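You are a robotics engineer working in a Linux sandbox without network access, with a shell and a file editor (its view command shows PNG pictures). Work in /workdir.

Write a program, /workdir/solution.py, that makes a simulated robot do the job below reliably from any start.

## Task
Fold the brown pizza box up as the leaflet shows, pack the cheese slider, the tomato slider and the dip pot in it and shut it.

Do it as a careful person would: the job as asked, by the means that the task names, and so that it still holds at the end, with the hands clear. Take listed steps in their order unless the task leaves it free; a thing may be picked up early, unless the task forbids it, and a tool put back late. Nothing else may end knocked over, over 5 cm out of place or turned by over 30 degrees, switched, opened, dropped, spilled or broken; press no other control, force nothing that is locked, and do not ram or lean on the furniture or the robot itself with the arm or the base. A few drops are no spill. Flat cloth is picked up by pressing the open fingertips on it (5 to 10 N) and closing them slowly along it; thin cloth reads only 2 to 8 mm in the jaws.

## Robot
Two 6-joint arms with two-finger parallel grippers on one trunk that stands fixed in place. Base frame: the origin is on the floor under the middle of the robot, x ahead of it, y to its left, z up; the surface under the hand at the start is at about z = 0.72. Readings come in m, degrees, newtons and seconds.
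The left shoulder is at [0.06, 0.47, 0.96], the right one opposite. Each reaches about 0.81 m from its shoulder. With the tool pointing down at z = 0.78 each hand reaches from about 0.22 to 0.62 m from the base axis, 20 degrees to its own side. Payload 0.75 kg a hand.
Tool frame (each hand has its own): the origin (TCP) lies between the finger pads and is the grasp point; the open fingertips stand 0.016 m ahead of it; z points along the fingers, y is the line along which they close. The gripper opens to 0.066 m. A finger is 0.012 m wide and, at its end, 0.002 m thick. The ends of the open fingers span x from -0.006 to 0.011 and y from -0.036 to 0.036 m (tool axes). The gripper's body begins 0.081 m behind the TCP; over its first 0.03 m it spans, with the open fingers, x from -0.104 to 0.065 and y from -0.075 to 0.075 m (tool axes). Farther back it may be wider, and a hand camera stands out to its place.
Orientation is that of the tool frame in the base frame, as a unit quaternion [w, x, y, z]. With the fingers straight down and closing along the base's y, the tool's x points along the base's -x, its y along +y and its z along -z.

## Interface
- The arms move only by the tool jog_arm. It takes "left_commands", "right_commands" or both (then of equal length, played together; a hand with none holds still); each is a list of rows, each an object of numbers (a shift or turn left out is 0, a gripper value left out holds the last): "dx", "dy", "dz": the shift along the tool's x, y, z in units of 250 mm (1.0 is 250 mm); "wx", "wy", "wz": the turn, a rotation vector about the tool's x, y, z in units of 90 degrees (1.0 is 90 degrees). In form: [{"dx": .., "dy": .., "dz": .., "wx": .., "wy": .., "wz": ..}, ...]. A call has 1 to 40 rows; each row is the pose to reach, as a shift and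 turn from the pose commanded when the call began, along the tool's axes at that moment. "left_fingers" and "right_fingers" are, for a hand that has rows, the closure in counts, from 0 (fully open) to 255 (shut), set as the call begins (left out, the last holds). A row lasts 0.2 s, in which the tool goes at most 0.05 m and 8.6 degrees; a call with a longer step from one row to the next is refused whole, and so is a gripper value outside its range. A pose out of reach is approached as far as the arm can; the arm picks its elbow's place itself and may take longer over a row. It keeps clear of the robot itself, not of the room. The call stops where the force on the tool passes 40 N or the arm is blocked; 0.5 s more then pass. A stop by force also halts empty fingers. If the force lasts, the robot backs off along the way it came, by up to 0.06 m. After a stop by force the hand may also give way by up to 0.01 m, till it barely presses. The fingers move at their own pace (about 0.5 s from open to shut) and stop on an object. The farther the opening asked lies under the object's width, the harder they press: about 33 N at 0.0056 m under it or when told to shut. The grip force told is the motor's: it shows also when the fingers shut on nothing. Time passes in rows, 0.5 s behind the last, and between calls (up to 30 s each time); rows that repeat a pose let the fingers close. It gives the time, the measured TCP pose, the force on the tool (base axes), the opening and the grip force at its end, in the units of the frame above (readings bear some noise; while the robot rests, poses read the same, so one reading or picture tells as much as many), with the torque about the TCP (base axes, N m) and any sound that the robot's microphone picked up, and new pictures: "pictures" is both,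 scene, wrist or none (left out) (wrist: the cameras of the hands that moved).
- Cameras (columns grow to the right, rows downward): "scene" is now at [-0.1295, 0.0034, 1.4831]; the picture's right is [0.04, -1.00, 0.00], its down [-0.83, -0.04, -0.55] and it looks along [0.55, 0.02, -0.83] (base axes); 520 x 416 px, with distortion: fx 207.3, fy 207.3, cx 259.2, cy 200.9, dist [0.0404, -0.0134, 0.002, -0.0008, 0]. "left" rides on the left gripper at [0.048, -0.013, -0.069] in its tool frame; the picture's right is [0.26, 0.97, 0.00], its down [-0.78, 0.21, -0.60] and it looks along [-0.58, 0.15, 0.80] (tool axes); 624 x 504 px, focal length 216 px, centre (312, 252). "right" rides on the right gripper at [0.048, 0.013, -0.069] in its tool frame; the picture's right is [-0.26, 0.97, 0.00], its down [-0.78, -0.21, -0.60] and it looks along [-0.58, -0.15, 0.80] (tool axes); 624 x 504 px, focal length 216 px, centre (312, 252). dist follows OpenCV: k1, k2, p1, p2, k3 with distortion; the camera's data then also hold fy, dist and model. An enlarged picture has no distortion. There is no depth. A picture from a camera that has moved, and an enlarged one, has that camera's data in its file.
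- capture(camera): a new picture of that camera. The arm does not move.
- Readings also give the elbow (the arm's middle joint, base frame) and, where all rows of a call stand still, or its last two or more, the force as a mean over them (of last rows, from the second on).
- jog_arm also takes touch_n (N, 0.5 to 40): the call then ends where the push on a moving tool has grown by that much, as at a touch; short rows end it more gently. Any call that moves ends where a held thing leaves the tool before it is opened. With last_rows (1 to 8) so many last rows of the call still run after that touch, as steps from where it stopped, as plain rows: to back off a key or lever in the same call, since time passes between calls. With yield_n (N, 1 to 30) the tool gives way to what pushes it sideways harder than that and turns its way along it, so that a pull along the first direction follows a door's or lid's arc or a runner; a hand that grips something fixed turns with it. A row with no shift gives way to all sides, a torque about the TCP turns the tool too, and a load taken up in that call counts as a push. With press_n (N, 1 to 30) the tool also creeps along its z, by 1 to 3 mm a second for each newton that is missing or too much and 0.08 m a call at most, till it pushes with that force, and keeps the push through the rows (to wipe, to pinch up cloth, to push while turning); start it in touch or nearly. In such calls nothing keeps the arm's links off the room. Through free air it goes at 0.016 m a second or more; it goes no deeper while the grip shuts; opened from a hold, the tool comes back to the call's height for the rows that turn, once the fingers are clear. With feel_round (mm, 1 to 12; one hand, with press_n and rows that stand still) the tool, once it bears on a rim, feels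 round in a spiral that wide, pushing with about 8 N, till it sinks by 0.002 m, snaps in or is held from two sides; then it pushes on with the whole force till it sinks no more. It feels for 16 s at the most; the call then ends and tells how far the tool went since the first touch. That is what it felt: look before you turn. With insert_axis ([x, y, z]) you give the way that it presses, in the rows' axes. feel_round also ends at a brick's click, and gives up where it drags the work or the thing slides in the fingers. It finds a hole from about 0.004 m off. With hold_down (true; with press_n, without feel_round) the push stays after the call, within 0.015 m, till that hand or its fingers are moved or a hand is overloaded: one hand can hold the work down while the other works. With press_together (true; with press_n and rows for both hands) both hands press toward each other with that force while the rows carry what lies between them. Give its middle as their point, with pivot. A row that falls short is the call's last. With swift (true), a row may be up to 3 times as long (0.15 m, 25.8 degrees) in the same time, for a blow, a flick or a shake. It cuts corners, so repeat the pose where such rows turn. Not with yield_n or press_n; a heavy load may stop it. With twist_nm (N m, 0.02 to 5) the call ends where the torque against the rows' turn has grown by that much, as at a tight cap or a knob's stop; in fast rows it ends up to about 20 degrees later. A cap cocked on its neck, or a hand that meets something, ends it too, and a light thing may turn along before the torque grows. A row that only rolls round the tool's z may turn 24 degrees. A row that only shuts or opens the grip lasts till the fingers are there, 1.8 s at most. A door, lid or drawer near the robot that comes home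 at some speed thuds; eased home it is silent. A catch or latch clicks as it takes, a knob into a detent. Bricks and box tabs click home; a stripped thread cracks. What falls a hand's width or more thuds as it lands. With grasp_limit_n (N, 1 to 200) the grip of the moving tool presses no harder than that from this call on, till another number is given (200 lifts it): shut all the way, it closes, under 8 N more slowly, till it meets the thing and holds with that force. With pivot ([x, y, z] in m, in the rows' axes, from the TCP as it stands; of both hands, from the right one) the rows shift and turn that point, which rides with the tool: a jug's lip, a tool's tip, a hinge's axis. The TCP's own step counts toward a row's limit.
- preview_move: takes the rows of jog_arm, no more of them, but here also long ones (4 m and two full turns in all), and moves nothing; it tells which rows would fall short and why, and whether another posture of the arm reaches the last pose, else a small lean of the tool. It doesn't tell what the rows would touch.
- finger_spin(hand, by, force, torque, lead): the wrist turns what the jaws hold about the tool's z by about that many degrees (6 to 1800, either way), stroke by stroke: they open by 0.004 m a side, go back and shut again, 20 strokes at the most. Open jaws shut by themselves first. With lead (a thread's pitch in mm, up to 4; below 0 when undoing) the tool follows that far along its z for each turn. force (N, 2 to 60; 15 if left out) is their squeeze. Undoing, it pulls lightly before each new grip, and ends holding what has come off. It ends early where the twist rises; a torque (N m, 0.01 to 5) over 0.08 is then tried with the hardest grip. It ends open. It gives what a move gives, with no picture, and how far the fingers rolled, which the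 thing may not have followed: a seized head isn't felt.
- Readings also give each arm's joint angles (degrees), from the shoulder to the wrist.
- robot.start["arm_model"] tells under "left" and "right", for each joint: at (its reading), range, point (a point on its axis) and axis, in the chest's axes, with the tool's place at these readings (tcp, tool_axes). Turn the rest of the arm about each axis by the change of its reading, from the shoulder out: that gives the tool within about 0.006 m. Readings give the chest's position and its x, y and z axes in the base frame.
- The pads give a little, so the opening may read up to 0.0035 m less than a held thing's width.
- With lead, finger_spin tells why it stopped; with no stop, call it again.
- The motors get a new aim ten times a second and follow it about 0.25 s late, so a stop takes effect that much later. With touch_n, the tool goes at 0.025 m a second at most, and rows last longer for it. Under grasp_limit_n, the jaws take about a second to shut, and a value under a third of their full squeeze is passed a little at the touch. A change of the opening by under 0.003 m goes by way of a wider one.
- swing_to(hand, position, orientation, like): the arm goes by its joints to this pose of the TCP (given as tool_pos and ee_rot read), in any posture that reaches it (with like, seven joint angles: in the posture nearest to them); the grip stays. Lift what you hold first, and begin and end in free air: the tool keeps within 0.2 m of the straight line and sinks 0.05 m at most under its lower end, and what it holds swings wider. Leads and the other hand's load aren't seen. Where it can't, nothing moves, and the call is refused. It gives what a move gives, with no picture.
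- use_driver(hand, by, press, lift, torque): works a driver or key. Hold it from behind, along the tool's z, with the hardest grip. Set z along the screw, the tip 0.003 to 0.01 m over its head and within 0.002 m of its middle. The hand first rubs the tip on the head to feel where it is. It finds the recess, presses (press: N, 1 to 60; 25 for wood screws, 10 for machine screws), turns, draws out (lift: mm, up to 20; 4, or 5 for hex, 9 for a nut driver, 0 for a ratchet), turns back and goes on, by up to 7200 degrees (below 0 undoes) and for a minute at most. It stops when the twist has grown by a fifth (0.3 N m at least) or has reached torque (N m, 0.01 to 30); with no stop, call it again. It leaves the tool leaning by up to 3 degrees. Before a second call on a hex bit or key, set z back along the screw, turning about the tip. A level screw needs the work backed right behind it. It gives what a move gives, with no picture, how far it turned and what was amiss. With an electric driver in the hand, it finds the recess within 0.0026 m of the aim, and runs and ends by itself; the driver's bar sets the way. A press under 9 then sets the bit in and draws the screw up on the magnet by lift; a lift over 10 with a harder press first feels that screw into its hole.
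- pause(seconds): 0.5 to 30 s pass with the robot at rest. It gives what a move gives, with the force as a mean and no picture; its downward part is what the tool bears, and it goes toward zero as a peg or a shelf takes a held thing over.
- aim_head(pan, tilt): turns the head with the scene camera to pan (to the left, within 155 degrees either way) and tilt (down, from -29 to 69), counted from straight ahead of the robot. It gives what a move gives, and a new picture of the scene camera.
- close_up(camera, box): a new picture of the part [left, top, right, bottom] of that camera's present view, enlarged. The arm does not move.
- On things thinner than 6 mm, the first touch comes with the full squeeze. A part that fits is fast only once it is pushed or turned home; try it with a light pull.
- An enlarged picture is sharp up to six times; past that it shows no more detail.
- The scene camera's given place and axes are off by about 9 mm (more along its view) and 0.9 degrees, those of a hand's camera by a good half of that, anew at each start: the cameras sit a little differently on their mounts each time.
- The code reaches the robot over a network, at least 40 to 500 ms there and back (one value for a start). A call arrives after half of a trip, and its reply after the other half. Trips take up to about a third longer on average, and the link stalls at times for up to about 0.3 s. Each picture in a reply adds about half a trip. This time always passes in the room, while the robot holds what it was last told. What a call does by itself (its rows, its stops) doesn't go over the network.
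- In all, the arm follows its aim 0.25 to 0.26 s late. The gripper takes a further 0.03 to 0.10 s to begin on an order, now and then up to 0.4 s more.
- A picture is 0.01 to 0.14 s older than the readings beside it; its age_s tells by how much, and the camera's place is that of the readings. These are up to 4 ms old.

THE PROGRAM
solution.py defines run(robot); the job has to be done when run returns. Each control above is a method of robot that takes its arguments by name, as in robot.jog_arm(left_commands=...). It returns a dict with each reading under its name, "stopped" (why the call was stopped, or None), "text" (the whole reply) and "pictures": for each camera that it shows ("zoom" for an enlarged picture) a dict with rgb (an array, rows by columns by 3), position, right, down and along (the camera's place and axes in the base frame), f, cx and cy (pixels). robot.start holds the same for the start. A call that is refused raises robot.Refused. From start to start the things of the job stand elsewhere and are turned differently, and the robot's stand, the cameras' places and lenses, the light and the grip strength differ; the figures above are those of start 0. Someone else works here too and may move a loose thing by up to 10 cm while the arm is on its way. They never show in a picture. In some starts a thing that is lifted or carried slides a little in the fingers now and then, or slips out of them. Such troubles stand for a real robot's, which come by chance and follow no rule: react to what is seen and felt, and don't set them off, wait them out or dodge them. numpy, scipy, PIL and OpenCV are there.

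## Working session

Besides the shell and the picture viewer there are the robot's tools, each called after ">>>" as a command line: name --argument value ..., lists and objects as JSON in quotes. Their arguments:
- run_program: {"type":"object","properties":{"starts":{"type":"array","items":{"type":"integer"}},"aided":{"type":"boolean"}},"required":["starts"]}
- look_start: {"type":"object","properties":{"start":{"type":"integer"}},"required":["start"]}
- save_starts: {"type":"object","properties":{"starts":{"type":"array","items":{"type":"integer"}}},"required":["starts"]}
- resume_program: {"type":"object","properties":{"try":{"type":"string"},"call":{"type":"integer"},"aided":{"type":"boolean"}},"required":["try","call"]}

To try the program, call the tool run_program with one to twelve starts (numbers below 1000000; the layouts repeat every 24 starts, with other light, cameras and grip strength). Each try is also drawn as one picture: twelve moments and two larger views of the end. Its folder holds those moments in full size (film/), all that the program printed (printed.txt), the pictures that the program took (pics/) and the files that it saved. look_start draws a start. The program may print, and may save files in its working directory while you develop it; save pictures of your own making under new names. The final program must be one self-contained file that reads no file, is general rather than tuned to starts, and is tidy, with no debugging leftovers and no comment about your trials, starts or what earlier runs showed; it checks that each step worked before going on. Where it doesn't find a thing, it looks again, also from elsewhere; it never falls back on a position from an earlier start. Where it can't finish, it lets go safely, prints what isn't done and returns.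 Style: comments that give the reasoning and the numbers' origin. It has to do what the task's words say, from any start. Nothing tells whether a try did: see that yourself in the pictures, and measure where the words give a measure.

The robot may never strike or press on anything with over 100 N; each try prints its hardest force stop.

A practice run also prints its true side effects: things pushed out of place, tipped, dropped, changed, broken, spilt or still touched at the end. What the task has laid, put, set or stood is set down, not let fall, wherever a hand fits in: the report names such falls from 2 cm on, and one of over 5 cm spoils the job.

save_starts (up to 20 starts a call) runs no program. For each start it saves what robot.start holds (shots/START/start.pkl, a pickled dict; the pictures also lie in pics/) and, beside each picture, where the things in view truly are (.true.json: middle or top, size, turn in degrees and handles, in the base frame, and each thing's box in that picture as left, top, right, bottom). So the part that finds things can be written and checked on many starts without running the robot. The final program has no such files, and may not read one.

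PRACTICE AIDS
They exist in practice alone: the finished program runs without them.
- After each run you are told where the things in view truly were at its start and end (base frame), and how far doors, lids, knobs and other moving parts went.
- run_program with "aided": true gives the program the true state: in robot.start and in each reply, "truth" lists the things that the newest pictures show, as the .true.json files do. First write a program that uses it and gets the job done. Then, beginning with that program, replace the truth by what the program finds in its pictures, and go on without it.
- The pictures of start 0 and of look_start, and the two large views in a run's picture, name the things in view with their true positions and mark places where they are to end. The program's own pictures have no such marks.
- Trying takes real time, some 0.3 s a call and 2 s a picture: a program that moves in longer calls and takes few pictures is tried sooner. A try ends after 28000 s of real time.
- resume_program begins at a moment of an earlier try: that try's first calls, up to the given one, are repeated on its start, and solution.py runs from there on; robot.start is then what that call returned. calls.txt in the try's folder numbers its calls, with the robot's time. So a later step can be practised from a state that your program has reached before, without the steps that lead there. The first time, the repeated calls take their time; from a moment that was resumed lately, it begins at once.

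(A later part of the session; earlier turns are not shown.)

```bash
cd /workdir; cat src/c_arm.py src/d_motion.py
```

```text
# ---------------------------------------------------------------- the arms
# Link lengths and joint ranges are those of robot.start['arm_model'].

UPPER_ARM = np.array([59.55, 0.0, 300.0])
FOREARM, HAND = 300.0, 199.7
TOOL_IN_WRIST = np.array([[0.0, 0, 1], [0, 1, 0], [-1, 0, 0]])
JOINT_AXES = (2, 1, 1, 0, 1, 0)
# The elbow is kept off full stretch and the wrist off straight, where small moves need big joint turns.
JOINT_RANGE = np.radians([[-170, 170], [-100, 68], [14, 172], [-170, 170], [12, 120], [-170, 170]])
TIP = np.array([3.3, 0.0, 15.5])     # between the fingers' ends, in the tool frame
FULL_GAP = 66.0

# The joints are springs (N m a radian) with friction: a fixed part (N m) and a share of the load.
# Fitted to how far the readings trail the commands, free and pressing.
STIFFNESS = np.array([65.0, 270, 230, 45, 60, 15])
DRY_FRICTION = np.array([0.32, 0.1, 0.3, 0.08, 0.08, 0.07])
LOAD_FRICTION = 0.36

# The hand as balls (x, y, z, radius) in the tool frame: rail, both cameras, motor and wrist.
HAND_BALLS = np.array(
    [(x, y, -86, 16) for x in (-21, 9) for y in (-60, -36, -12, 12, 36, 60)]
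    + [(53, 13, -83, 15), (53, -13, -83, 15), (34, 0, -92, 16), (-58, 0, -106, 22), (-88, 0, -117, 31),
       (0, 22, -120, 30), (0, -22, -120, 30), (0, 0, -160, 35), (0, 0, -200, 36)], float)
# One finger likewise, y counted from its end's inner face; the first ball is the part that does the touching.
FINGER_BALLS = np.array([(2.7, 3, 8, 5), (1.7, 6.5, -5, 8), (0.6, 10, -19, 11), (-0.5, 14, -34, 14),
                         (12, 17.5, -44, 12), (-14, 17.5, -44, 12), (-1.6, 17, -62, 16)], float)
FINGER_COUNT = 2 * len(FINGER_BALLS)
RADII = np.r_[np.repeat(FINGER_BALLS[:, 3], 2), HAND_BALLS[:, 3], [32] * 6, [40] * 4]

# The plate that carries both shoulders overhangs the table, lower than the box's walls stand; measured in pictures.
PLATE = Slab(rectangle(-250, 170, -600, 600), 73, t=np.array([0, 0, 760.0]))
TABLE_TOP = Slab(rectangle(-2000, 2000, -2000, 2000), 500, t=np.array([0, 0, TABLE - 500]))

Way = namedtuple('Way', 'tip R force step', defaults=(NO_FORCE, 10.0))


def chain(shoulder, q):
    """For any array of postures: joint axes, points on them, the tip and the tool's axes."""
    R = np.broadcast_to(np.eye(3), q.shape[:-1] + (3, 3))
    p = np.broadcast_to(shoulder, q.shape[:-1] + (3,))
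    axes, points = [], []
    links = {1: UPPER_ARM, 2: np.array([FOREARM, 0, 0]), 5: np.array([HAND, 0, 0])}
    for j, axis in enumerate(JOINT_AXES):
        axes.append(R[..., axis])
        points.append(p)
        R = R @ rot(axis, q[..., j] - (np.pi / 2 if j == 2 else 0))
        if j in links:
            p = p + R @ links[j]
    R = R @ TOOL_IN_WRIST
    return np.stack(axes, -2), np.stack(points, -2), p + R @ TIP, R


def finger_counts(gap):
    """Closure counts for an opening; the linkage is slightly curved."""
    return int(round(np.interp(gap, [0, 24, 45, FULL_GAP], [255, 160, 80, 0])))


class Arm:
    """One arm. Postures are true joint angles: the readings plus the offsets found by calibration."""

    def __init__(self, name):
        side = 1 if name == 'left' else -1
        self.name = name
        self.shoulder = np.array([60.0, 470.0 * side, 960.0])
        self.signs = np.array([-1, 1, 1, -1, 1, -1]) if side > 0 else np.ones(6)
        self.offsets = np.zeros(6)
        self.q = self.read = self.sent = self.mount = None     # aim, reading, last command, camera place
        self.sliding = np.zeros(6)                             # which way each joint's friction was last taken up
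        self.force = NO_FORCE
        self.gap, self.holding = FULL_GAP, False

    def pose(self, q=None):
        return chain(self.shoulder, self.q if q is None else q)[2:]

    def measured(self):
        return self.read + self.offsets

    def solve(self, tip, R):
        """The elbow-up, wrist-down posture for any array of poses; nan where out of reach."""
        wrist_R = R @ TOOL_IN_WRIST.T
        w = tip - R @ TIP - wrist_R[..., 0] * HAND - self.shoulder
        r, d = np.hypot(w[..., 0], w[..., 1]), norm(w)
        upper, crank = norm(UPPER_ARM), np.arctan2(UPPER_ARM[0], UPPER_ARM[2])
        c = (upper ** 2 + d ** 2 - FOREARM ** 2) / (2 * upper * d)
        raised = np.pi / 2 - np.arctan2(w[..., 2], r) - np.arccos(np.where(abs(c) < 1, c, np.nan))
        q0, q1 = np.arctan2(w[..., 1], w[..., 0]), raised - crank
        q2 = np.arctan2(r - upper * np.sin(raised), w[..., 2] - upper * np.cos(raised)) % (2 * np.pi) - q1
        M = np.swapaxes(rot(2, q0) @ rot(1, q1 + q2 - np.pi / 2), -1, -2) @ wrist_R
        return np.stack([q0, q1, q2, np.arctan2(M[..., 1, 0], -M[..., 2, 0]),
                         np.arccos(np.clip(M[..., 0, 0], -1, 1)), np.arctan2(M[..., 0, 1], M[..., 0, 2])], -1)

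    def balls(self, q=None, gap=None):
        """Centres of the balls that cover fingers, hand, forearm and upper arm."""
        _, points, tip, R = chain(self.shoulder, self.q if q is None else q)
        fingers = np.repeat(FINGER_BALLS[:, :3], 2, axis=0)
        fingers[:, 1] += (self.gap if gap is None else gap) / 2
        fingers[1::2, 1] *= -1
        hand = (np.r_[fingers, HAND_BALLS[:, :3]] - TIP) @ np.swapaxes(R, -1, -2) + tip[..., None, :]
        shoulder, elbow, wrist = (points[..., j, None, :] for j in (1, 2, 4))
        return np.concatenate([hand, wrist + (elbow - wrist) * np.linspace(1 / 6, 1, 6)[:, None],
                               elbow + (shoulder - elbow) * np.linspace(0.15, 0.6, 4)[:, None]], -2)

    def command_for(self, q, force):
        """The TCP pose to command so that the soft joints come to rest at q, pushing with that force."""
        axes, points, tip, R = chain(self.shoulder, q)
        elbow, wrist = points[2], points[4]
        masses = ((1, 0.8, points[1] + (elbow - points[1]) * 0.7), (2, 0.8, elbow + (wrist - elbow) * 0.55),
                  (4, 0.4, wrist + (tip - wrist) * 0.23), (5, 0.6, tip + R @ [-18, 0, -115]))
        weight = sum(np.cross(axes, (at - points) / 1000) @ UP * 9.81 * kg * (np.arange(6) <= last)
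                     for last, kg, at in masses)
        push = np.cross(axes, (tip - points) / 1000) @ force
        friction = DRY_FRICTION + LOAD_FRICTION * abs(weight + push)
        # What the robot's own weight compensation leaves over grows with the shoulder's load.
        load = -weight[1]
        sag = np.radians([0, -0.15 * (load - 6), 0.08 * (load - 7), 0.3, -0.1 * (load - 7), -0.2])
        tip, R = self.pose(q - self.offsets + sag + (push + friction * self.sliding) / STIFFNESS)
        return tip - R @ TIP, R


def joint_room(q):
    """Degrees left to the nearest end of a joint's range."""
    room = np.degrees(np.minimum(q - JOINT_RANGE[:, 0], JOINT_RANGE[:, 1] - q).min(-1))
    return np.nan_to_num(room, nan=-99)


def clearance(balls, solids, skip=0):
    """Least distance from the balls, but for the first 'skip', to any of the solids."""
    least = np.full(balls.shape[:-2], 999.0)
    for solid in solids:
        least = np.minimum(least, (solid.distance(balls[..., skip:, :]) - RADII[skip:]).min(-1))
    return least


def arm_to_arm(a, b):
    squares = (a ** 2).sum(-1)[..., :, None] + (b ** 2).sum(-1)[..., None, :] - 2 * a @ np.swapaxes(b, -1, -2)
    return (np.sqrt(np.maximum(squares, 0)) - RADII[:, None] - RADII).min((-1, -2))


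# ---------------------------------------------------------------- moving

Plan = namedtuple('Plan', 'score arm R index tips q balls')


def tilted(toward, lean, side, roll=0.0):
    """Tool axes with the wrist leaning 'toward' and to the left of that; at roll 0 the jaws close that way."""
    across = np.cross(UP, toward)
    z = -unit(UP + np.multiply.outer(np.tan(np.radians(lean)), toward)
              + np.multiply.outer(np.tan(np.radians(side)), across))
    return frame(z, np.cross(z, across)) @ rot(2, np.radians(roll))


def resting_height(R):
    """How far above a level surface the middle of the tilted 10 x 4 mm tip is when it touches."""
    return 4.9 * abs(R[..., 2, 0]) + 2 * abs(R[..., 2, 1])


class Mover:
    """Plays paths on the robot and finds paths that keep clear of the room and the other arm."""

    def __init__(self, robot):
        self.robot = robot
        self.left, self.right = self.arms = Arm('left'), Arm('right')
        self.rng = np.random.default_rng(0)
        self.box = None
        self.things = {}        # everything on the table but the box, as slabs
        self.heard = ''
        self.take(robot.start)
        for arm in self.arms:
            arm.q, arm.sent = arm.measured(), self.tool_reading(arm)

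    def other(self, arm):
        return self.right if arm is self.left else self.left

    def tool_reading(self, arm):
        w, x, y, z = self.reply[arm.name + '_ee_rot']
        return np.array(self.reply[arm.name + '_tool_pos']) * 1000, Rotation.from_quat([x, y, z, w]).as_matrix()

    def opening(self, arm):
        return self.reply[arm.name + '_finger_gap'] * 1000

    def take(self, reply):
        """Note a reply. Joint readings are rounded to 0.1 degrees, so the finer tool reading sharpens them."""
        self.reply = reply
        self.heard += reply['text']
        for arm in self.arms:
            q = np.radians(np.delete(reply[arm.name + '_joint angles'], 2)) * arm.signs
            p, R = self.tool_reading(arm)
            axes, points, tip, R_joints = chain(arm.shoulder, q)
            tcp = tip - R_joints @ TIP
            rates = np.r_[np.cross(axes, tcp - points).T / 0.1, axes.T / 0.0012, np.eye(6) / 0.0005]
            misses = np.r_[(p - tcp) / 0.1, turn_vector(R @ R_joints.T) / 0.0012, np.zeros(6)]
            arm.read = q + np.linalg.lstsq(rates, misses, rcond=None)[0]
        return reply

    def play(self, paths, gaps=None, **options):
        """Run lists of (posture, force), one row each, on one or both arms."""
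        count = max(len(path) for path in paths.values())
        poses = {}
        for arm, path in paths.items():
            poses[arm] = [arm.sent]
            for q, force in path + path[-1:] * (count - len(path)):
                axes, points, tip, _ = chain(arm.shoulder, q)
                # Friction acts against the way each joint goes; a growing push sinks in by 0.25 mm a newton.
                sink = 0.25 * force * max(1 - norm(arm.force) / max(norm(force), 1e-6), 0)
                shift = q - arm.q + np.linalg.solve(np.c_[np.cross(axes, tip - points), axes].T, np.r_[sink, 0, 0, 0])
                arm.sliding = np.clip(arm.sliding + shift / np.radians(0.08), -1, 1)
                arm.q, arm.force = q, force
                poses[arm].append(arm.command_for(q, force))
        rows = {arm: [] for arm in paths}
        for k in range(count):      # a row may go 50 mm and 8.6 degrees at most
            steps = {arm: (seq[k + 1][0] - seq[k][0], turn_vector(seq[k][1].T @ seq[k + 1][1]))
                     for arm, seq in poses.items()}
            parts = int(max(max(norm(d) / 48, np.degrees(norm(w)) / 8.4) for d, w in steps.values())) + 1
            for arm, (d, w) in steps.items():
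                p, R = poses[arm][k]
                rows[arm] += [(p + d * i / parts, R @ turn(w * i / parts)) for i in range(1, parts + 1)]
        for arm, gap in (gaps or {}).items():
            arm.gap = gap
            options[arm.name + '_fingers'] = finger_counts(gap)
        for first in range(0, len(rows[arm]), 40):
            for arm in paths:
                p0, R0 = arm.sent
                options[arm.name + '_commands'] = [
                    dict(zip(('dx', 'dy', 'dz', 'wx', 'wy', 'wz'),
                             np.r_[(p - p0) @ R0 / 250, turn_vector(R0.T @ R) / (np.pi / 2)].tolist()))
                    for p, R in rows[arm][first:first + 40]]
                arm.sent = rows[arm][first:first + 40][-1]
            if self.take(self.robot.jog_arm(**options))['stopped']:
                for arm in paths:
                    arm.q, arm.sent, arm.force = arm.measured(), self.tool_reading(arm), NO_FORCE
                raise Miss(self.reply['stopped'])
            for arm in paths:
                if f'{arm.name} hand out of reach' in self.reply['text'] and (
                        norm(arm.pose(arm.measured())[0] - arm.pose()[0]) > 9):
                    self.settle(arm)
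                    raise Miss(f'the {arm.name} hand fell short')

    def straight(self, arm, ways):
        """Rows that take the tip through the ways in straight lines."""
        (tip, R), force, rows = arm.pose(), arm.force, []
        for way in ways:
            w = turn_vector(R.T @ way.R)
            count = max(1, int(np.ceil(max(norm(way.tip - tip) / way.step, np.degrees(norm(w)) / 6,
                                           norm(way.force - force) / 6) - 1e-6)))
            for f in np.arange(1, count + 1) / count:
                q = arm.solve(tip + (way.tip - tip) * f, R @ turn(w * f))
                if joint_room(q) < -9 or abs(q - (rows[-1][0] if rows else arm.q)).max() > 1:
                    raise Miss(f'the {arm.name} arm cannot follow its path')
                rows.append((q, force + (way.force - force) * f))
            tip, R, force = way.tip, way.R, way.force
        return rows

    def move(self, arm, *ways, gap=None, rest=0, **options):
        """Move one hand. If the other presses on the box, it leans against half of the sideways push."""
        rows = self.straight(arm, ways or [Way(*arm.pose(), arm.force)])
        paths = {arm: rows + rows[-1:] * rest}
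        holder = self.other(arm)
        if holder.force[2] < 0 and any(force.any() for _, force in rows):
            paths[holder] = [(holder.q, np.r_[-force[:2] / 2, holder.force[2]]) for _, force in rows]
        self.play(paths, None if gap is None else {arm: gap}, **options)

    def settle(self, arm):
        """In free air: put what the arm is off its aim into the next commands."""
        arm.q = arm.measured()
        arm.sent = arm.command_for(arm.q, arm.force)

    def room(self):
        return [PLATE, *self.things.values()]

    def rate(self, arm, R, tips, gap, boxes, touched=(), cost=0.0, keep=30):
        """The best of many strokes, whose tip passes tips[:, k] with axes R or R[:, k] while the box is boxes[k].

        The fingers may touch the named panels and come down to the table; all else should stay 25 mm off.
        """
        q = arm.solve(tips, R if R.ndim == 4 else R[:, None])
        room = joint_room(q).min(1)
        smooth = abs(np.diff(q, axis=1, prepend=q[:, :1])).max((1, 2)) < 2.2
        index = np.flatnonzero((room > 0) & smooth)
        q, cost = q[index], np.broadcast_to(cost, len(R))[index]
        balls = arm.balls(q, gap)
        clear = np.minimum(clearance(balls, self.room()), clearance(balls, [TABLE_TOP], FINGER_COUNT)).min(1)
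        near = clear < 40       # the robot refuses commands that meet its plate, and those lack the offsets
        clear[near] = np.minimum(clear[near], clearance(arm.balls(q[near] - arm.offsets, gap), [PLATE]).min(1) + 2)
        for k, box in enumerate(boxes):
            at = balls[:, min(k, q.shape[1] - 1)]
            clear = np.minimum(clear, clearance(at, box.solids(), FINGER_COUNT))
            clear = np.minimum(clear, clearance(at, box.solids(*touched), 2) + 10)
        score = (np.minimum(clear, 25) + 3 * np.minimum(clear - 10, 0) + 0.5 * np.minimum(room[index], 15)
                 - cost - 1.5 * abs(q[:, 0] - arm.q).max(1))
        return [Plan(score[i], arm, R[index[i]], index[i], tips[index[i]], q[i], balls[i])
                for i in np.argsort(-score)[:keep] if clear[i] > 3]

    @staticmethod
    def pair(first, second):
        """The best two plans, one of each list, that also keep the arms apart: score and both plans."""
        best = -np.inf, None, None
        scores, balls = np.array([b.score for b in second]), np.array([b.balls for b in second], np.float32)
        for a in first if second else ():
            hopeful = np.flatnonzero(a.score + scores + 30 > best[0])
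            if len(hopeful):
                apart = arm_to_arm(a.balls.astype(np.float32), balls[hopeful, :, None]).min((1, 2))
                total = a.score + scores[hopeful] + np.minimum(apart, 30) + 3 * np.minimum(apart - 15, 0)
                total[apart < 6] = -np.inf
                if total.max() > best[0]:
                    best = total.max(), a, second[hopeful[total.argmax()]]
        return best

    def free_space(self, arm, q, gap):
        balls = arm.balls(q, gap)
        solids = self.room() + [TABLE_TOP] + (self.box.solids() if self.box else [])
        return np.minimum(clearance(balls, solids), arm_to_arm(balls, self.other(arm).balls()) - 5)

    def route(self, arm, goal, gap):
        """Postures from here to the goal with straight, free joint moves between them; None if none is found."""
        nodes = [arm.q, goal]
        for q in (arm.q, goal):
            tip, R = arm.pose(q)
            home = unit((arm.shoulder - tip) * [1, 1, 0])
            nodes += [arm.solve(tip + shift, R) for d in (25, 60, 130)
                      for shift in (UP * d, -R[:, 2] * d, (UP + home) * d)]
            spread = tip + UP * 130 + home * 60 + self.rng.normal(0, 70, (25, 3))
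            nodes += list(arm.solve(spread, Rotation.from_rotvec(self.rng.normal(0, 0.3, (25, 3))).as_matrix() @ R))
        nodes = np.array(nodes[:2] + [q for q in nodes[2:] if joint_room(q) > 0])
        tips, space = arm.pose(nodes)[0], self.free_space(arm, nodes, gap)

        def length(i, j):
            return max(norm(tips[i] - tips[j]) / 45, np.degrees(abs(nodes[i] - nodes[j]).max()) / 8)

        def free(i, j):
            f = np.linspace(0, 1, int(3 * length(i, j)) + 3)
            wanted = np.minimum(20, np.minimum(space[i] + 12 * f * length(i, j) / 4,
                                               space[j] + 12 * (1 - f) * length(i, j) / 4) - 2)
            return (self.free_space(arm, nodes[i] + f[:, None] * (nodes[j] - nodes[i]), gap) > wanted).all()

        queue, done = [(0.0, 0.0, [0])], set()
        while queue:
            _, so_far, path = heapq.heappop(queue)
            if path[-1] in done or (len(path) > 1 and not free(*path[-2:])):
                continue
            if path[-1] == 1:
                return nodes[path]
            done.add(path[-1])
            for j in range(len(nodes)):
                if j not in done and (j == 1 or space[j] > 15):
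                    total = so_far + length(path[-1], j) + 1
                    heapq.heappush(queue, (total + length(j, 1), total, path + [j]))
        return None

    def fly(self, arm, tip, R, gap=None, **options):
        """Take a free hand to a pose, sending the other one out of the way if it has to."""
        goal = arm.solve(tip, R)
        if joint_room(goal) < -9:
            raise Miss(f'a place is out of reach of the {arm.name} arm')
        other, widest = self.other(arm), max(arm.gap, gap or 0)
        crowded = arm_to_arm(arm.balls(goal, widest), other.balls()) < 30 and not other.force.any()
        postures = None if crowded else self.route(arm, goal, widest)
        if postures is None and not other.force.any() and norm(other.pose()[0] - self.parking(other)) > 30:
            self.park(other)
        if postures is None:
            postures = self.route(arm, goal, widest)
        if postures is None:
            raise Miss(f'no free way for the {arm.name} arm')
        rows = []
        for a, b in zip(postures, postures[1:]):
            tips, axes = arm.pose(a + np.linspace(0, 1, 11)[:, None] * (b - a))
            turns = np.degrees(norm(turn_vector(np.swapaxes(axes[:-1], 1, 2) @ axes[1:])))
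            count = int(10 * max(norm(np.diff(tips, axis=0)).max() / 40, turns.max() / 7.5)) + 1
            rows += [(a + (b - a) * f, NO_FORCE) for f in np.r_[np.arange(1, count + 1) / count, 1]]
        self.play({arm: rows}, None if gap is None else {arm: gap}, **options)
        self.settle(arm)

    @staticmethod
    def parking(arm):
        """Well above the table and off to the arm's own side."""
        return np.array([300.0, arm.shoulder[1] * 0.75, 1060.0])

    def park(self, arm):
        R = tilted(np.array([0.0, 1.0, 0.0]), np.zeros(12), np.zeros(12), np.arange(12) * 30.0)
        tips = np.broadcast_to(self.parking(arm), (12, 1, 3))
        self.fly(arm, self.parking(arm), self.rate(arm, R, tips, arm.gap, [])[0].R)
```

```bash
cd /workdir; sed -n 1,290p src/f_fold.py
```

```text
# ---------------------------------------------------------------- folding
# Measured on this card: a crease bent to some angle springs back to 0.64 of what that exceeds 15 degrees,
# and resists with about 1.6 N mm a radian for each mm of its length.

HOLD_FORCE = 24.0       # on the base: with the finger's friction enough for the folds, and well under the 40 N stop
EDGE_PUSH = 9.5         # on a flat panel's edge: enough to lift it past its yield, less than the holder bears
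FOLD_GAP = 40.0
STRIP = ('front wall', 'wall top', 'inner wall')
STRIP_SPOTS = (22, 52, 82)      # along the inner wall's edge: on a tab or clear of both


def rest_after(peak):
    return 0.64 * max(peak - 15, 0)


def peak_for(rest):
    return rest / 0.64 + 15


def fold_force(angle, rest, length, radius):
    return 1.6 * length * np.radians(max(angle - max(rest, rest_after(angle)), 0)) / radius


def outer_finger(R, outward, gap):
    """From between the jaws to the end of the finger that lies toward 'outward'."""
    y = R[..., 1]
    return y * np.sign(np.sum(y * outward, axis=-1, keepdims=True)) * gap / 2


def under_edge(edge, radial, outward, depth, R):
    """Where the tip is when a panel's edge has ridden 'depth' up the outer finger's face.

    Once the panel is steeper than the finger, the finger's end pushes on its face, that far from the edge.
    """
    along = np.cross(UP, outward)
    down = unit(R[..., 2] - np.multiply.outer(R[..., 2] @ along, along))
    steeper = (-radial @ outward > down @ outward)[..., None]
    return edge + depth * np.where(steeper, -radial, down) - outer_finger(R, outward, FOLD_GAP)


class Folder(Watcher):
    """The folds. One hand presses the box on the table, the other works."""

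    def __init__(self, robot):
        super().__init__(robot)
        self.peaks = {}

    def insist(self, what, done, attempt, tries=5):
        """Attempt a step, draw back and look, until the look shows that it is done."""
        for _ in range(tries):
            if done():
                return
            try:
                attempt()
            except Miss as miss:
                self.note('miss', what, miss)
                print(f'Failed to {what} ({miss}), looking again.')
            self.withdraw()
            self.look()
        if not done():
            raise GiveUp(f'could not {what}')

    def withdraw(self):
        """Take all push off both hands, loosen their hold and lift them the way that is freest."""
        for arm in self.arms:
            if arm.force.any():
                arm.q = arm.measured()
            if arm.holding:
                self.release(arm, self.opening(arm) + 20)
        paths = {}
        for arm in self.arms:
            tip, R = arm.pose()
            if tip[2] < TABLE + 75:
                ups = UP - np.linspace(0, 1, 4)[:, None] * R[:, 2] * [1, 1, 0] / max(-R[2, 2], 0.5)
                tips = tip + ups[:, None] * np.linspace(0, TABLE + 85 - tip[2], 7)[1:, None]
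                space = np.nan_to_num(self.free_space(arm, arm.solve(tips, R), arm.gap), nan=-99)
                paths[arm] = self.straight(arm, [Way(tip, R), Way(tips[np.minimum(space, 20).sum(1).argmax(), -1], R, step=25)])
        if paths:
            self.play(paths)

    def best_place(self, wish, shapes, margin, *tasks):
        """The place nearest the wished one where the box, in all these shapes, keeps a margin to the room.

        Each task lists ways (arm, opening, tips, axes) to work at the box as it stands; one should be possible there.
        """
        here = self.box.place
        points = np.concatenate([rim_points(shape)[::6] for shape in shapes]
                                + [slab.world(np.c_[slab.corners, 0 * slab.offsets])
                                   for shape in shapes for slab in shape.solids()])
        best = np.array(wish, float)
        for spread in (35, 25, 10, 4):
            places = best + self.rng.normal(0, spread, (200, 3)) * [1, 1, 0.18] * np.arange(200).clip(0, 1)[:, None]
            turns = rot(2, np.radians(places[:, 2] - here[2]))

            def there(points):
                return (points - here * [1, 1, 0]) @ np.swapaxes(turns, 1, 2) + (places * [1, 1, 0])[:, None]

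            # If it cannot be helped, the tray may be nudged; the leaflet less so, and the plate not at all.
            cost = norm((places - wish) * [1, 1, 4])
            for name, solid in (self.things | {'plate': PLATE}).items():
                overlap = np.maximum(margin - solid.distance(there(points), sideways=True).min(1), 0)
                cost += {'plate': 20, 'leaflet': 4}.get(name, 0.5) * overlap ** 2
            for task in tasks:
                hardships = []
                for arm, gap, tips, R in task:
                    q = arm.solve(there(tips), turns[:, None] @ R)
                    clear = np.nan_to_num(clearance(arm.balls(q, gap), self.room()))
                    hardships.append((np.maximum(6 - joint_room(q), 0) ** 2 + np.maximum(14 - clear, 0) ** 2).max(1))
                cost += 2 * np.min(hardships, axis=0)
            best = places[cost.argmin()]
        return best

    def pressing_plans(self, arm, spots, boxes, keep=300, dragged=None):
        """Ways to press with the shut fingers on one of the spots (u, v) of the panels that lie on the table."""
        n = 900
        home = unit((arm.shoulder - boxes[0].at(*spots[0])) * [1, 1, 0])
        R = tilted(home, self.rng.uniform(-30, 52, n), self.rng.uniform(-42, 42, n), self.rng.uniform(-180, 180, n))
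        spots = np.c_[np.array(spots)[self.rng.integers(len(spots), size=n)], CARD + resting_height(R)]
        places = [boxes[0]] + [dragged] * bool(dragged)
        tips = np.stack([box.slabs[box.ground].world(spots) for box in places], 1)
        tilt = np.degrees(np.arccos(-R[:, 2, 2]))
        flat = [name for name in PANELS if all(box.axes(name)[2, 2] > 0.99 for box in boxes)]
        return self.rate(arm, R, tips, 0, boxes + places[1:], flat, 0.1 * tilt + np.maximum(tilt - 42, 0), keep)

    def team(self, options):
        """Of several (worker's plans, holder's plans), the best pair."""
        score, work, hold = max((self.pair(*option) for option in options), key=lambda found: found[0])
        self.note('team', score, work, hold)
        if work is None:
            raise Miss('there is no room for both hands')
        return work, hold

    def make_room(self, arm, postures):
        """Park the other hand if it is near any of these postures."""
        other = self.other(arm)
        if arm_to_arm(arm.balls(postures), other.balls()).min() < 30 and not other.force.any():
            self.park(other)

    def hover(self, arm, tip, R, gap):
        """Come to a place above the work and take out what the arm is off there."""
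        self.fly(arm, tip, R, gap)
        self.move(arm, Way(tip, R), rest=1)

    def press(self, plan, force=HOLD_FORCE):
        tip, R = plan.tips[0], plan.R
        self.make_room(plan.arm, plan.q)
        self.hover(plan.arm, tip + UP * 18, R, 0)
        self.move(plan.arm, Way(tip, R, step=6), Way(tip, R, -UP * force), rest=1)

    def drag(self, place):
        """Drag the flat blank under two pressing fingers, which grip the card a little better than the table does.

        They press far apart and near the corners of panels, or the table's friction would win in a turn.
        """
        start, end = self.box, self.box.moved(place)
        spots = {self.left: [(120, 80), (75, 80), (70, 130), (120, 130), (175, 75), (120, 40)],
                 self.right: [(-120, -80), (-75, -80), (-70, -130), (-120, -130), (-170, -75), (-75, -40)]}
        plans = self.team([[self.pressing_plans(arm, spots[arm], [start], 40, end) for arm in self.arms]])
        for plan in plans:
            self.press(plan, 12)
        aims = {plan.arm: plan.tips[0] for plan in plans}
        for share in (1, 0.6, 0.6):
            left = [(plan.tips[1] - plan.arm.pose(plan.arm.measured())[0]) * [1, 1, 0] for plan in plans]
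            if max(norm(left)) < 5:
                break
            paths = {}
            for plan, d in zip(plans, left):
                tips = np.linspace(aims[plan.arm], aims[plan.arm] + d * share, int(max(norm(left)) / 10) + 3)
                force = 2.5 * d / max(norm(d), 5) - UP * 12
                paths[plan.arm] = [(plan.arm.solve(tip, plan.R), force) for tip in [*tips, tips[-1]]]
                aims[plan.arm] = tips[-1]
            self.play(paths)
        self.box = end

    def pinch(self, arm, force=14):
        """Shut the jaws on card, so lightly that their opening still shows whether there is any."""
        arm.holding = True
        self.move(arm, gap=0, rest=5, grasp_limit_n=force)
        self.show(arm, 'pinch')
        if self.opening(arm) < 0.7:
            raise Miss('the jaws shut on nothing')

    def release(self, arm, gap):
        arm.holding = False
        self.move(arm, gap=gap, rest=2, grasp_limit_n=200)

    def pinch_pose(self, box, name, along, depth, side, flip):
        """Tip and axes for the jaws astride a standing wall, 'depth' down from its top, the wrist leaning along it."""
        crease, angle = box.crease(name), box.angles[name]
        z = -np.multiply.outer(cos(side), crease.radial(angle)) - np.multiply.outer(sin(side), crease.along)
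        tip = (crease.middle + crease.radial(angle) * (PANELS[name].reach - depth)
               + crease.normal(angle) * PANELS['wall top'].reach / 2 * (name == 'front wall')
               + np.multiply.outer(along, crease.along))
        return tip, frame(z, np.multiply.outer(flip, crease.normal(angle)))

    def take_hold(self, boxes, walls, depth=24, force=14):
        """Pinch one of the walls so that the hand can go along with all these boxes. Returns the arm and its ways."""
        n, plans = 300, []
        for name in walls:
            grasp = self.rng.uniform(-55, 55, n), depth, self.rng.uniform(-35, 35, n), self.rng.choice([-1, 1], n)
            path = [boxes[0], *boxes, boxes[-1]]
            tips, R = (np.stack(part, 1) for part in zip(*[self.pinch_pose(box, name, *grasp) for box in path]))
            tips[:, [0, -1]] -= R[..., 2][:, [0, -1]] * (depth + 20)
            for arm in self.arms:
                plans += self.rate(arm, R, tips, 32, path, STRIP if name == 'front wall' else [name],
                                   abs(grasp[0]) / 20 + abs(grasp[2]) / 8, 1)
        if not plans:
            raise Miss('no hand can get hold of the box')
        score, arm, R, _, tips, _, _ = max(plans, key=lambda plan: plan.score)
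        self.note('hold', round(score), arm.name)
        self.make_room(arm, arm.solve(tips, R))
        self.hover(arm, tips[0], R[0], 32)
        self.move(arm, Way(tips[1], R[1]))
        self.pinch(arm, force)
        return arm, [Way(*pose) for pose in zip(tips[1:], R[1:])]

    def shift(self, place, walls):
        """Pinch one of the standing walls and slide the box along the table."""
        arm, (start, end, away) = self.take_hold([self.box, self.box.moved(place)], walls)
        self.move(arm, *[way._replace(tip=way.tip + UP * 3) for way in (start, end)], end, rest=1)
        self.box = self.box.moved(place)
        self.release(arm, 32)
        self.move(arm, away)

    def edge_stroke(self, name, start, peak, R, swing, along):
        """Box and way for each step of the stroke that raises a panel whose edge is off the table.

        Past upright the hand leans back by 'swing' more, which spares reach.
        """
        crease, reach = self.box.crease(name), PANELS[name].reach
        steps = []
        for angle in np.linspace(start, peak, int((peak - start) / 6) + 2):
            depth = np.interp(angle, [start + 15, start + 50], [min(reach * sin(start), 12), 12])
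            axes = about(crease.along, swing * np.interp(angle, [70, 125], [0, 1])) @ R
            tip = under_edge(crease.point(angle, reach, along), crease.radial(angle), crease.out, depth, axes)
            force = (0.8 * fold_force(angle, start, 176, reach - depth) * crease.normal(angle)
                     - np.interp(angle, [25, 55], [6, 0]) * crease.radial(angle))
            steps.append((self.box.folded({name: angle}), Way(tip, axes, force)))
        return steps

    def plan_lift(self, name, stroke, alongs, inwards):
        """Both hands' parts in a stroke that starts at the edge of a panel; the holder presses in line with it.

        The open hand leans 15 degrees away from the panel, so that the finger's face is a steep ramp.
        Returns the holder's plan, the working arm, its axes at the first touch, and the stroke's arguments.
        """
        box, crease, n = self.box, self.box.crease(name), 250
        lean, side = self.rng.uniform(10, 22, n), self.rng.uniform(14, 28, n) * self.rng.choice([-1, 1], n)
        flip, swing = self.rng.choice([0, 180], n), self.rng.uniform(0, 28, n)
        R = tilted(crease.out, lean, side, flip)
        first = tilted(crease.out, self.rng.uniform(3, lean - 4), -3 * np.sign(side), flip + 12 * np.sign(side))
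        options = []
        for along in alongs:
            steps = stroke(R, swing, along)
            boxes, ways = zip(*[steps[k] for k in np.r_[0, np.linspace(0, len(steps) - 1, 5), 1].astype(int)])
            tips = np.stack([way.tip for way in ways], 1)
            tips[:, :2] += crease.out * 8
            tips[:, -1] += UP * 15 - crease.out * 40        # where the soft arm jumps to if the finger slips off
            axes = np.stack([first] + [way.R for way in ways[1:]], 1)
            spots = [(crease.middle + crease.along * (along + aside) - crease.out * inward - box.at(0, 0))
                     @ box.axes()[:2].T for aside in (-20, 0, 20) for inward in inwards]
            cost = 0.5 * abs(lean - 15) + 0.3 * (abs(side) - 14) + abs(along) / 25 + swing / 20
            touched = STRIP if name == 'front wall' else [name]
            options += [([plan._replace(index=(plan.index, along))
                          for plan in self.rate(arm, axes, tips, FOLD_GAP, boxes, touched, cost)],
                         self.pressing_plans(self.other(arm), spots, list(boxes[1:6:2]))) for arm in self.arms]
        work, hold = self.team(options)
        i, along = work.index
        return hold, work.arm, first[i], (R[i], swing[i], along)

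    def engage_edge(self, arm, R, tip, force, outward):
        """Bring the finger down beside the edge, onto the table if the edge is low, and up to it."""
        low = tip[2] - abs(R[2, 1]) * FOLD_GAP / 2 < TABLE + 2
        tip, down = tip + UP * 4.9 * abs(R[2, 0]), -UP * 5 * low
        self.hover(arm, tip + outward * 8 + UP * 12, R, FOLD_GAP)
        self.move(arm, Way(tip + outward * 7, R, NO_FORCE, 5), Way(tip + outward * 7, R, down), Way(tip, R, down, 4),
                  Way(tip, R, force + down), rest=1)

    def start_lift(self, arm, first, R, crease, reach, along):
        """Flat card offers no gap to get under: push on its edge, and return the ways that lift it by 33 degrees.

        One corner of the finger's end takes the edge up by friction. That would slip at about 15 degrees,
        so after 4 mm the hand rocks from the axes 'first' to R, which walks the other corner under the edge.
        """
        corner = np.array([4.9 * np.sign(R[2, 0]), 0, 0])

        def way(angle, axes):
            return Way(crease.point(angle, reach, along) - outer_finger(axes, crease.out, FOLD_GAP) - axes @ corner, axes,
                       fold_force(angle, 0, 176, reach) * crease.normal(angle) - EDGE_PUSH * crease.radial(angle), 3)
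```

```bash
cd /workdir; sed -n 290,530p src/f_fold.py
```

```text
        ways = [way(0, first), way(5, first), way(8, frame(R[:, 2], first[:, 1])), way(9, R)]
        self.engage_edge(arm, first, ways[0].tip, ways[0].force, crease.out)
        return ways + [way(angle, R) for angle in range(12, 34, 3)]

    def overbend(self, name, rest):
        """How far to bend a crease for it to rest at 'rest': further each time that it has stayed short."""
        now, last = self.box.angles[name], self.peaks.get(name, 0)
        more = min((rest - now) / 0.64, 15) if last and now > rest_after(last) - 20 else 0
        self.peaks[name] = max(peak_for(rest), last + more)
        return self.peaks[name]

    def raise_panel(self, name, rest, dwell=0):
        """Fold a panel up from the table and past its place."""
        peak, crease, start = self.overbend(name, rest), self.box.crease(name), self.box.angles[name]
        alongs = np.linspace(-1, 1, 5) * {'side': 70, 'wing': 32, 'flap': 64}[name[:4]]
        hold, arm, first, (R, swing, along) = self.plan_lift(
            name, lambda *how: self.edge_stroke(name, 0, peak, *how), alongs, (100, 120, 140, 155))
        self.press(hold)
        if start < 3:
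            self.trace(arm, name, self.start_lift(arm, first, R, crease, PANELS[name].reach, along))
            tip = arm.pose()[0]
            self.move(arm, Way(tip, R), Way(tip + crease.out * 18, R))
            start = 6
        steps = self.edge_stroke(name, start, peak, R, swing, along)
        self.engage_edge(arm, R, steps[0][1].tip, steps[0][1].force, crease.out)
        self.trace(arm, name, [way for _, way in steps])
        self.box = self.box.folded({name: rest_after(peak)})
        if dwell:
            self.take(self.robot.pause(seconds=dwell))
        back = [way for box, way in steps if box.angles[name] > rest_after(peak) - 20][::-3]
        self.move(arm, *[Way(way.tip, way.R, step=20) for way in back[1:]])

    def ear_stroke(self, name, peak, lean, flip):
        """Box and way for each step that turns a pinched ear, the wrist leaning toward the ear's crease.

        The jaws reach 13 mm down and cross the top edge 39 mm from the crease, which leaves the inner finger
        room up to 156 degrees. On the way they bring the side wall to 87 degrees, where the ear's lower edge
        still clears the card under it.
        """
        side, steps = PANELS[name].parent, []
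        start, upright = self.box.angles[name], self.box.angles[side]
        for angle in np.linspace(start, peak, int((peak - start) / 5.9) + 2):
            box = self.box.folded({name: angle, side: np.interp(angle, [start, start + 25], [upright, 87])})
            crease = box.folded({side: min(box.angles[side] + 5, 87)}).crease(name)
            up = crease.along * np.sign(crease.along[2])
            z = np.multiply.outer(sin(lean), crease.radial(angle)) - np.multiply.outer(cos(lean), up)
            u, v = np.sign(PANELS[name].hinge)
            steps.append((box, Way(box.at(u * (88.2 + 39), v * 150.2, CARD / 2, name) + z * 13,
                                   frame(z, np.multiply.outer(flip, crease.normal(angle))))))
        return steps

    def turn_ear(self, name, rest):
        """Pinch an ear and roll the hand about its crease. A mere push would lean the softer side wall over."""
        peak, gap = min(self.overbend(name, rest), 156), 20 if name == 'back ear+' else 30
        lean, flip = np.tile(np.arange(-15, 28, 3.0), 2), np.repeat([1, -1], 15)
        steps = self.ear_stroke(name, peak, lean, flip)
        boxes, ways = zip(*[steps[k] for k in np.linspace(0, len(steps) - 1, 7).astype(int)])
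        tips, R = (np.stack(part, 1) for part in list(zip(*ways))[:2])
        u, v = np.sign(PANELS[name].hinge)
        spots = [(a, b) for a in (-40, 0, 40, 55) for b in (-40, 0, 40) if np.hypot(a - 75 * u, b - 70 * v) > 125]
        spots += [(a, b) for a in (165, 178, 193) for b in (30, 55, 68, 82)]
        work, hold = self.team([(self.rate(arm, R, tips, 20, boxes, [name, PANELS[name].parent], abs(lean) / 5),
                                 self.pressing_plans(self.other(arm), spots, list(boxes[::3]))) for arm in self.arms])
        arm, steps = work.arm, self.ear_stroke(name, peak, lean[work.index], flip[work.index])
        self.press(hold, 16)
        first = steps[0][1]
        self.hover(arm, first.tip - first.R[:, 2] * 32, first.R, gap)
        self.move(arm, first)
        self.pinch(arm)
        self.trace(arm, name, [way for _, way in steps])
        self.box = self.box.folded({name: rest_after(peak) - 3})
        self.take(self.robot.pause(seconds=15))
        self.move(arm, *[way for box, way in steps[-2::-1] if box.angles[name] > rest_after(peak) - 6])
        self.release(arm, 24)

    def strip(self, wall, top):
        """The box with its front wall at an angle, and the two creases of the wall top sharing the angle 'top'."""
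        return self.box.folded({'front wall': wall, 'wall top': top / 2, 'inner wall': top / 2})

    def strip_stroke(self, R, swing, along):
        """Box and way for each step that raises the front wall by the free edge of the inner wall.

        The push that gives the finger its grip bends the wall top. The finger then works its way down to
        the front wall itself, or else the top would fold over before the wall is up.
        """
        foot, steps = self.box.crease('front wall'), []
        keys = np.array([(0, 0, 0), (0, 34, 0), (15, 42, 5), (35, 46, 12), (55, 42, 28), (68, 30, 46)])
        for k in np.r_[0, np.arange(1, 5.01, 0.25)]:
            wall, top, depth = (np.interp(k, range(6), column) for column in keys.T)
            box = self.strip(wall, top)
            crease = box.crease('inner wall')
            edge, radial = crease.point(top / 2, PANELS['inner wall'].reach, along), crease.radial(top / 2)
            chord = wall + top / 2
            force = (0.8 * fold_force(max(wall, 15), 0, 196, 105 - depth) * foot.normal(chord)
                     - np.interp(wall, [0, 35], [7, 0]) * foot.radial(chord))
            steps.append((box, Way(under_edge(edge, radial, foot.out, depth, R), R, force)))
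        return steps

    def raise_strip(self):
        hold, arm, first, (R, swing, along) = self.plan_lift('front wall', self.strip_stroke, STRIP_SPOTS,
                                                             (110, 130, 150))
        self.press(hold)
        steps = self.strip_stroke(R, swing, along)
        ways = self.start_lift(arm, first, R, self.strip(0, 0).crease('wall top'), 58.3, along)
        self.trace(arm, 'front wall', ways + [way for _, way in steps[2:]])
        self.box = self.strip(40, 15)
        self.move(arm, *[Way(self.box.at(u, along, height), R, step=20) for u, height in ((130, 82), (172, 82), (178, 115))])

    def tuck_stroke(self, side, flip, along):
        """Box, way and opening for each step that folds the inner wall over and down.

        The inner finger leads the inner wall, far enough out on it not to tip the front wall past upright,
        where it would wedge the side walls apart. The hand leans outward, so that the other finger gets behind
        the front wall; closing, it keeps that from springing back, and the wall top ends up between the two.
        """
        out, steps = self.box.axes()[0], []
        rest, bent = self.box.angles['front wall'], self.box.angles['wall top'] + self.box.angles['inner wall']
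        keys = [(65, 20, 28), (78, 30, 28), (83, 45, 28), (83, 60, 28), (81, 75, 28), (80, 90, 28), (82, 103, 28),
                (84, 115, 27), (86, 127, 24), (88, 138, 18), (89, 149, 12), (90, 158, 6), (90, 166, 0)]
        keys = [(rest, bent, 28)] * 2 + [key for key in keys if key[1] > min(bent, 100)]
        for k, (wall, top, lean) in enumerate(keys):
            lever = np.interp(rest, [45, 57], [33, 44]) if top < 80 else 33
            box, R = self.strip(wall, top), tilted(out, lean + 0 * side, side, flip)
            crease, foot = box.crease('inner wall'), box.crease('front wall')
            finger = crease.point(top / 2, lever, along) - crease.normal(top / 2) * 18 * (k == 0)
            gap = (finger - foot.point(wall, 0)) @ foot.normal(wall) / cos(lean + wall - 90) + 2 if top > 80 else 35
            force = 0.8 * fold_force(top / 2, 0, 188, lever) * crease.normal(top / 2) * (k > 1)
            steps.append((box, Way(finger + outer_finger(R, out, gap), R, force), gap))
        return steps

    def tuck_strip(self):
        side, flip = np.tile(np.arange(-28, 29, 2.0), 2), np.repeat([0, 180], 29)
        spots, options = [(a, b) for a in (-60, -40, -20) for b in (-40, -20, 0, 20, 40)], []
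        for along in (-15, 0, 15):
            steps = self.tuck_stroke(side, flip, along)
            boxes, ways, _ = zip(*[steps[k] for k in np.linspace(0, len(steps) - 1, 7).astype(int)])
            tips, R = (np.stack(part, 1) for part in list(zip(*ways))[:2])
            options += [([plan._replace(index=(plan.index, along)) for plan in self.rate(
                arm, R, tips, 40, boxes, STRIP, abs(side) / 5 + abs(along) / 10)],
                self.pressing_plans(self.other(arm), spots, list(boxes[::3]))) for arm in self.arms]
        work, hold = self.team(options)
        arm, (i, along) = work.arm, work.index
        steps = self.tuck_stroke(side[i], flip[i], along)
        self.press(hold)
        self.hover(arm, *steps[0][1][:2], steps[0][2])
        for _, way, gap in steps[1:]:
            self.trace(arm, 'front wall', [way], gap=gap)
        self.box, self.heard = self.strip(90, 180), ''
        tip, R = self.box.at(118, along, -CARD / 2 + 6.4, 'front wall'), steps[-1][1].R
        arm.holding = True
        self.trace(arm, 'front wall', [Way(tip, R)] * 3, gap=0)
        self.trace(arm, 'front wall', [Way(tip, R, -self.box.axes()[0] * 4)] * 3)
        self.trace(arm, 'front wall', [Way(tip, R)])
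        self.release(arm, 30)

    def bring(self, place, slack=6):
        """Slide the box to a place: by a wall if one stands, else flat."""
        walls = ('side-', 'side+', 'front wall') if self.box.ground == 'base' else ('front wall',)
        walls = [name for name in walls if self.box.angles[name] > 60]
        self.insist('slide the box to where the hands have room',
                    lambda: norm((self.box.place - place) * [1, 1, 2.5]) < slack,
                    lambda: self.shift(place, walls) if walls else self.drag(place))

    def fold(self, name, rest, slack, how, **options):
        self.insist(f'fold the {name}', lambda: self.box.angles[name] > rest - slack,
                    lambda: how(name, rest, **options))

    def fold_sides(self):
        for name, wish, slack in (('side-', (311, -191, 45), 16), ('side+', (345, -215, 42), 6)):
            if self.box.angles[name] < 82:
                self.bring(self.best_place(wish, [self.box.folded({name: angle}) for angle in (0, 45, 60, 85)], 8), slack)
                self.fold(name, 85, 3, self.raise_panel, dwell=10)

    def fold_ears(self):
        """Once the ear next to the robot's plate is in, the box can come nearer to the left arm."""
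        way = self.ear_stroke('back ear+', 90, np.array([9.0]), np.array([1]))[0][1]
        R = tilted(self.box.axes()[1], np.array([30.0]), 0.0, 90.0)
        self.bring(self.best_place((378, -205, 46), [self.box], 5, [(self.right, 20, way.tip, way.R)],
                                   [(self.left, 0, self.box.at(u, 80)[None], R) for u in (180, 195)]))
        self.fold('back ear+', 91, 10, self.turn_ear)
        self.bring(self.best_place((305, -160, 47), [self.box], 12))
        for name in ('front ear+', 'front ear-', 'back ear-'):
            self.fold(name, 91, 10, self.turn_ear)

    def fold_front(self):
        R = tilted(self.box.axes()[0], np.array([10, 15]), np.array([-3, 20]))
        works = [(self.left, FOLD_GAP, np.array([self.box.at(193, v)] * 2), R) for v in STRIP_SPOTS]
        self.bring(self.best_place((310, -175, 48), [self.box], 8, works))
        self.insist('raise the front wall', lambda: self.box.angles['front wall'] > 25, self.raise_strip, 2)
        self.save('strip')
        self.insist('lock the front wall', lambda: self.box.angles['inner wall'] > 75, self.tuck_strip, 1)

    def pitched(self, pitch, place):
        """The box with its lid flat on the table and its nose up."""
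        return Box(place, 'lid', self.box.angles | {'back wall': pitch})

    def rock_up(self):
        """Fold the back wall by tipping the rest of the box up about its crease.

        The box stays nose up, as far as the crease keeps its bend. So it can slide on over the things in
        front of it, which brings its lid out from under the robot's plate, flat and in reach.
        """
        start, peak = self.box.place, 92
        end = self.best_place((500, -20, 45), [self.pitched(42, start)], 12)
        pitches = np.r_[np.linspace(0, peak, 13), np.linspace(peak, rest_after(peak), 6)[1:]]
        shares = np.interp(np.maximum.accumulate(pitches), [0, 20, 45, peak], [0, 0.5, 0.95, 1])
        boxes = [self.pitched(pitch, start + (end - start) * share) for pitch, share in zip(pitches, shares)]
        arm, ways = self.take_hold(boxes, ['front wall'], 38, 200)
        self.trace(arm, ('back wall', 'lid', 'back ear+', 'side+', 'side-', 'front wall', 'inner wall'), ways[:13])
        self.box = boxes[-1]
        self.take(self.robot.pause(seconds=10))
        self.move(arm, *ways[13:-1])
        self.release(arm, 32)
        self.move(arm, ways[-1])

    def fold_lid(self):
        for name, wish, rest in (('wing-', (495, -10, 45), 82), ('flap', (495, -10, 45), 98), ('wing+', (525, -40, 43), 82)):
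            self.bring(self.best_place(wish, [self.box.folded({name: angle}) for angle in (0, 45, 60, 85)], 8), 14)
            self.fold(name, rest, 6, self.raise_panel, dwell=10)
            self.save(name)

    def rock_down(self):
        """Put the box back on its base. The lid rises as the nose comes down, and passes the robot's plate."""
        start, pitch = self.box.place, self.box.angles['back wall']

        def tipped(tip, place):
            return Box(place, 'lid', self.box.angles, tip)

        end = self.best_place((380, -135, 45), [tipped(pitch, start)], 12)
        middle = self.best_place((2 * start + end) / 3, [tipped(pitch / 2, start)], 12)
        places = np.r_[np.linspace(start, middle, 4)[:-1], np.linspace(middle, end, 5)]
        boxes = [tipped(pitch * share, place) for share, place in zip((0, 0.17, 0.33, 0.5, 0.63, 0.76, 0.88, 1), places)]
        self.note('down', start, middle, end, [round(min(s.distance(rim_points(b)).min() for s in self.room())) for b in boxes])
        arm, ways = self.take_hold(boxes, ['front wall'], 38, 200)
        self.move(arm, *ways[:-1], rest=1)
        self.box = Box(end, 'base', self.box.angles)
        self.release(arm, 32)
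        self.move(arm, ways[-1])
```

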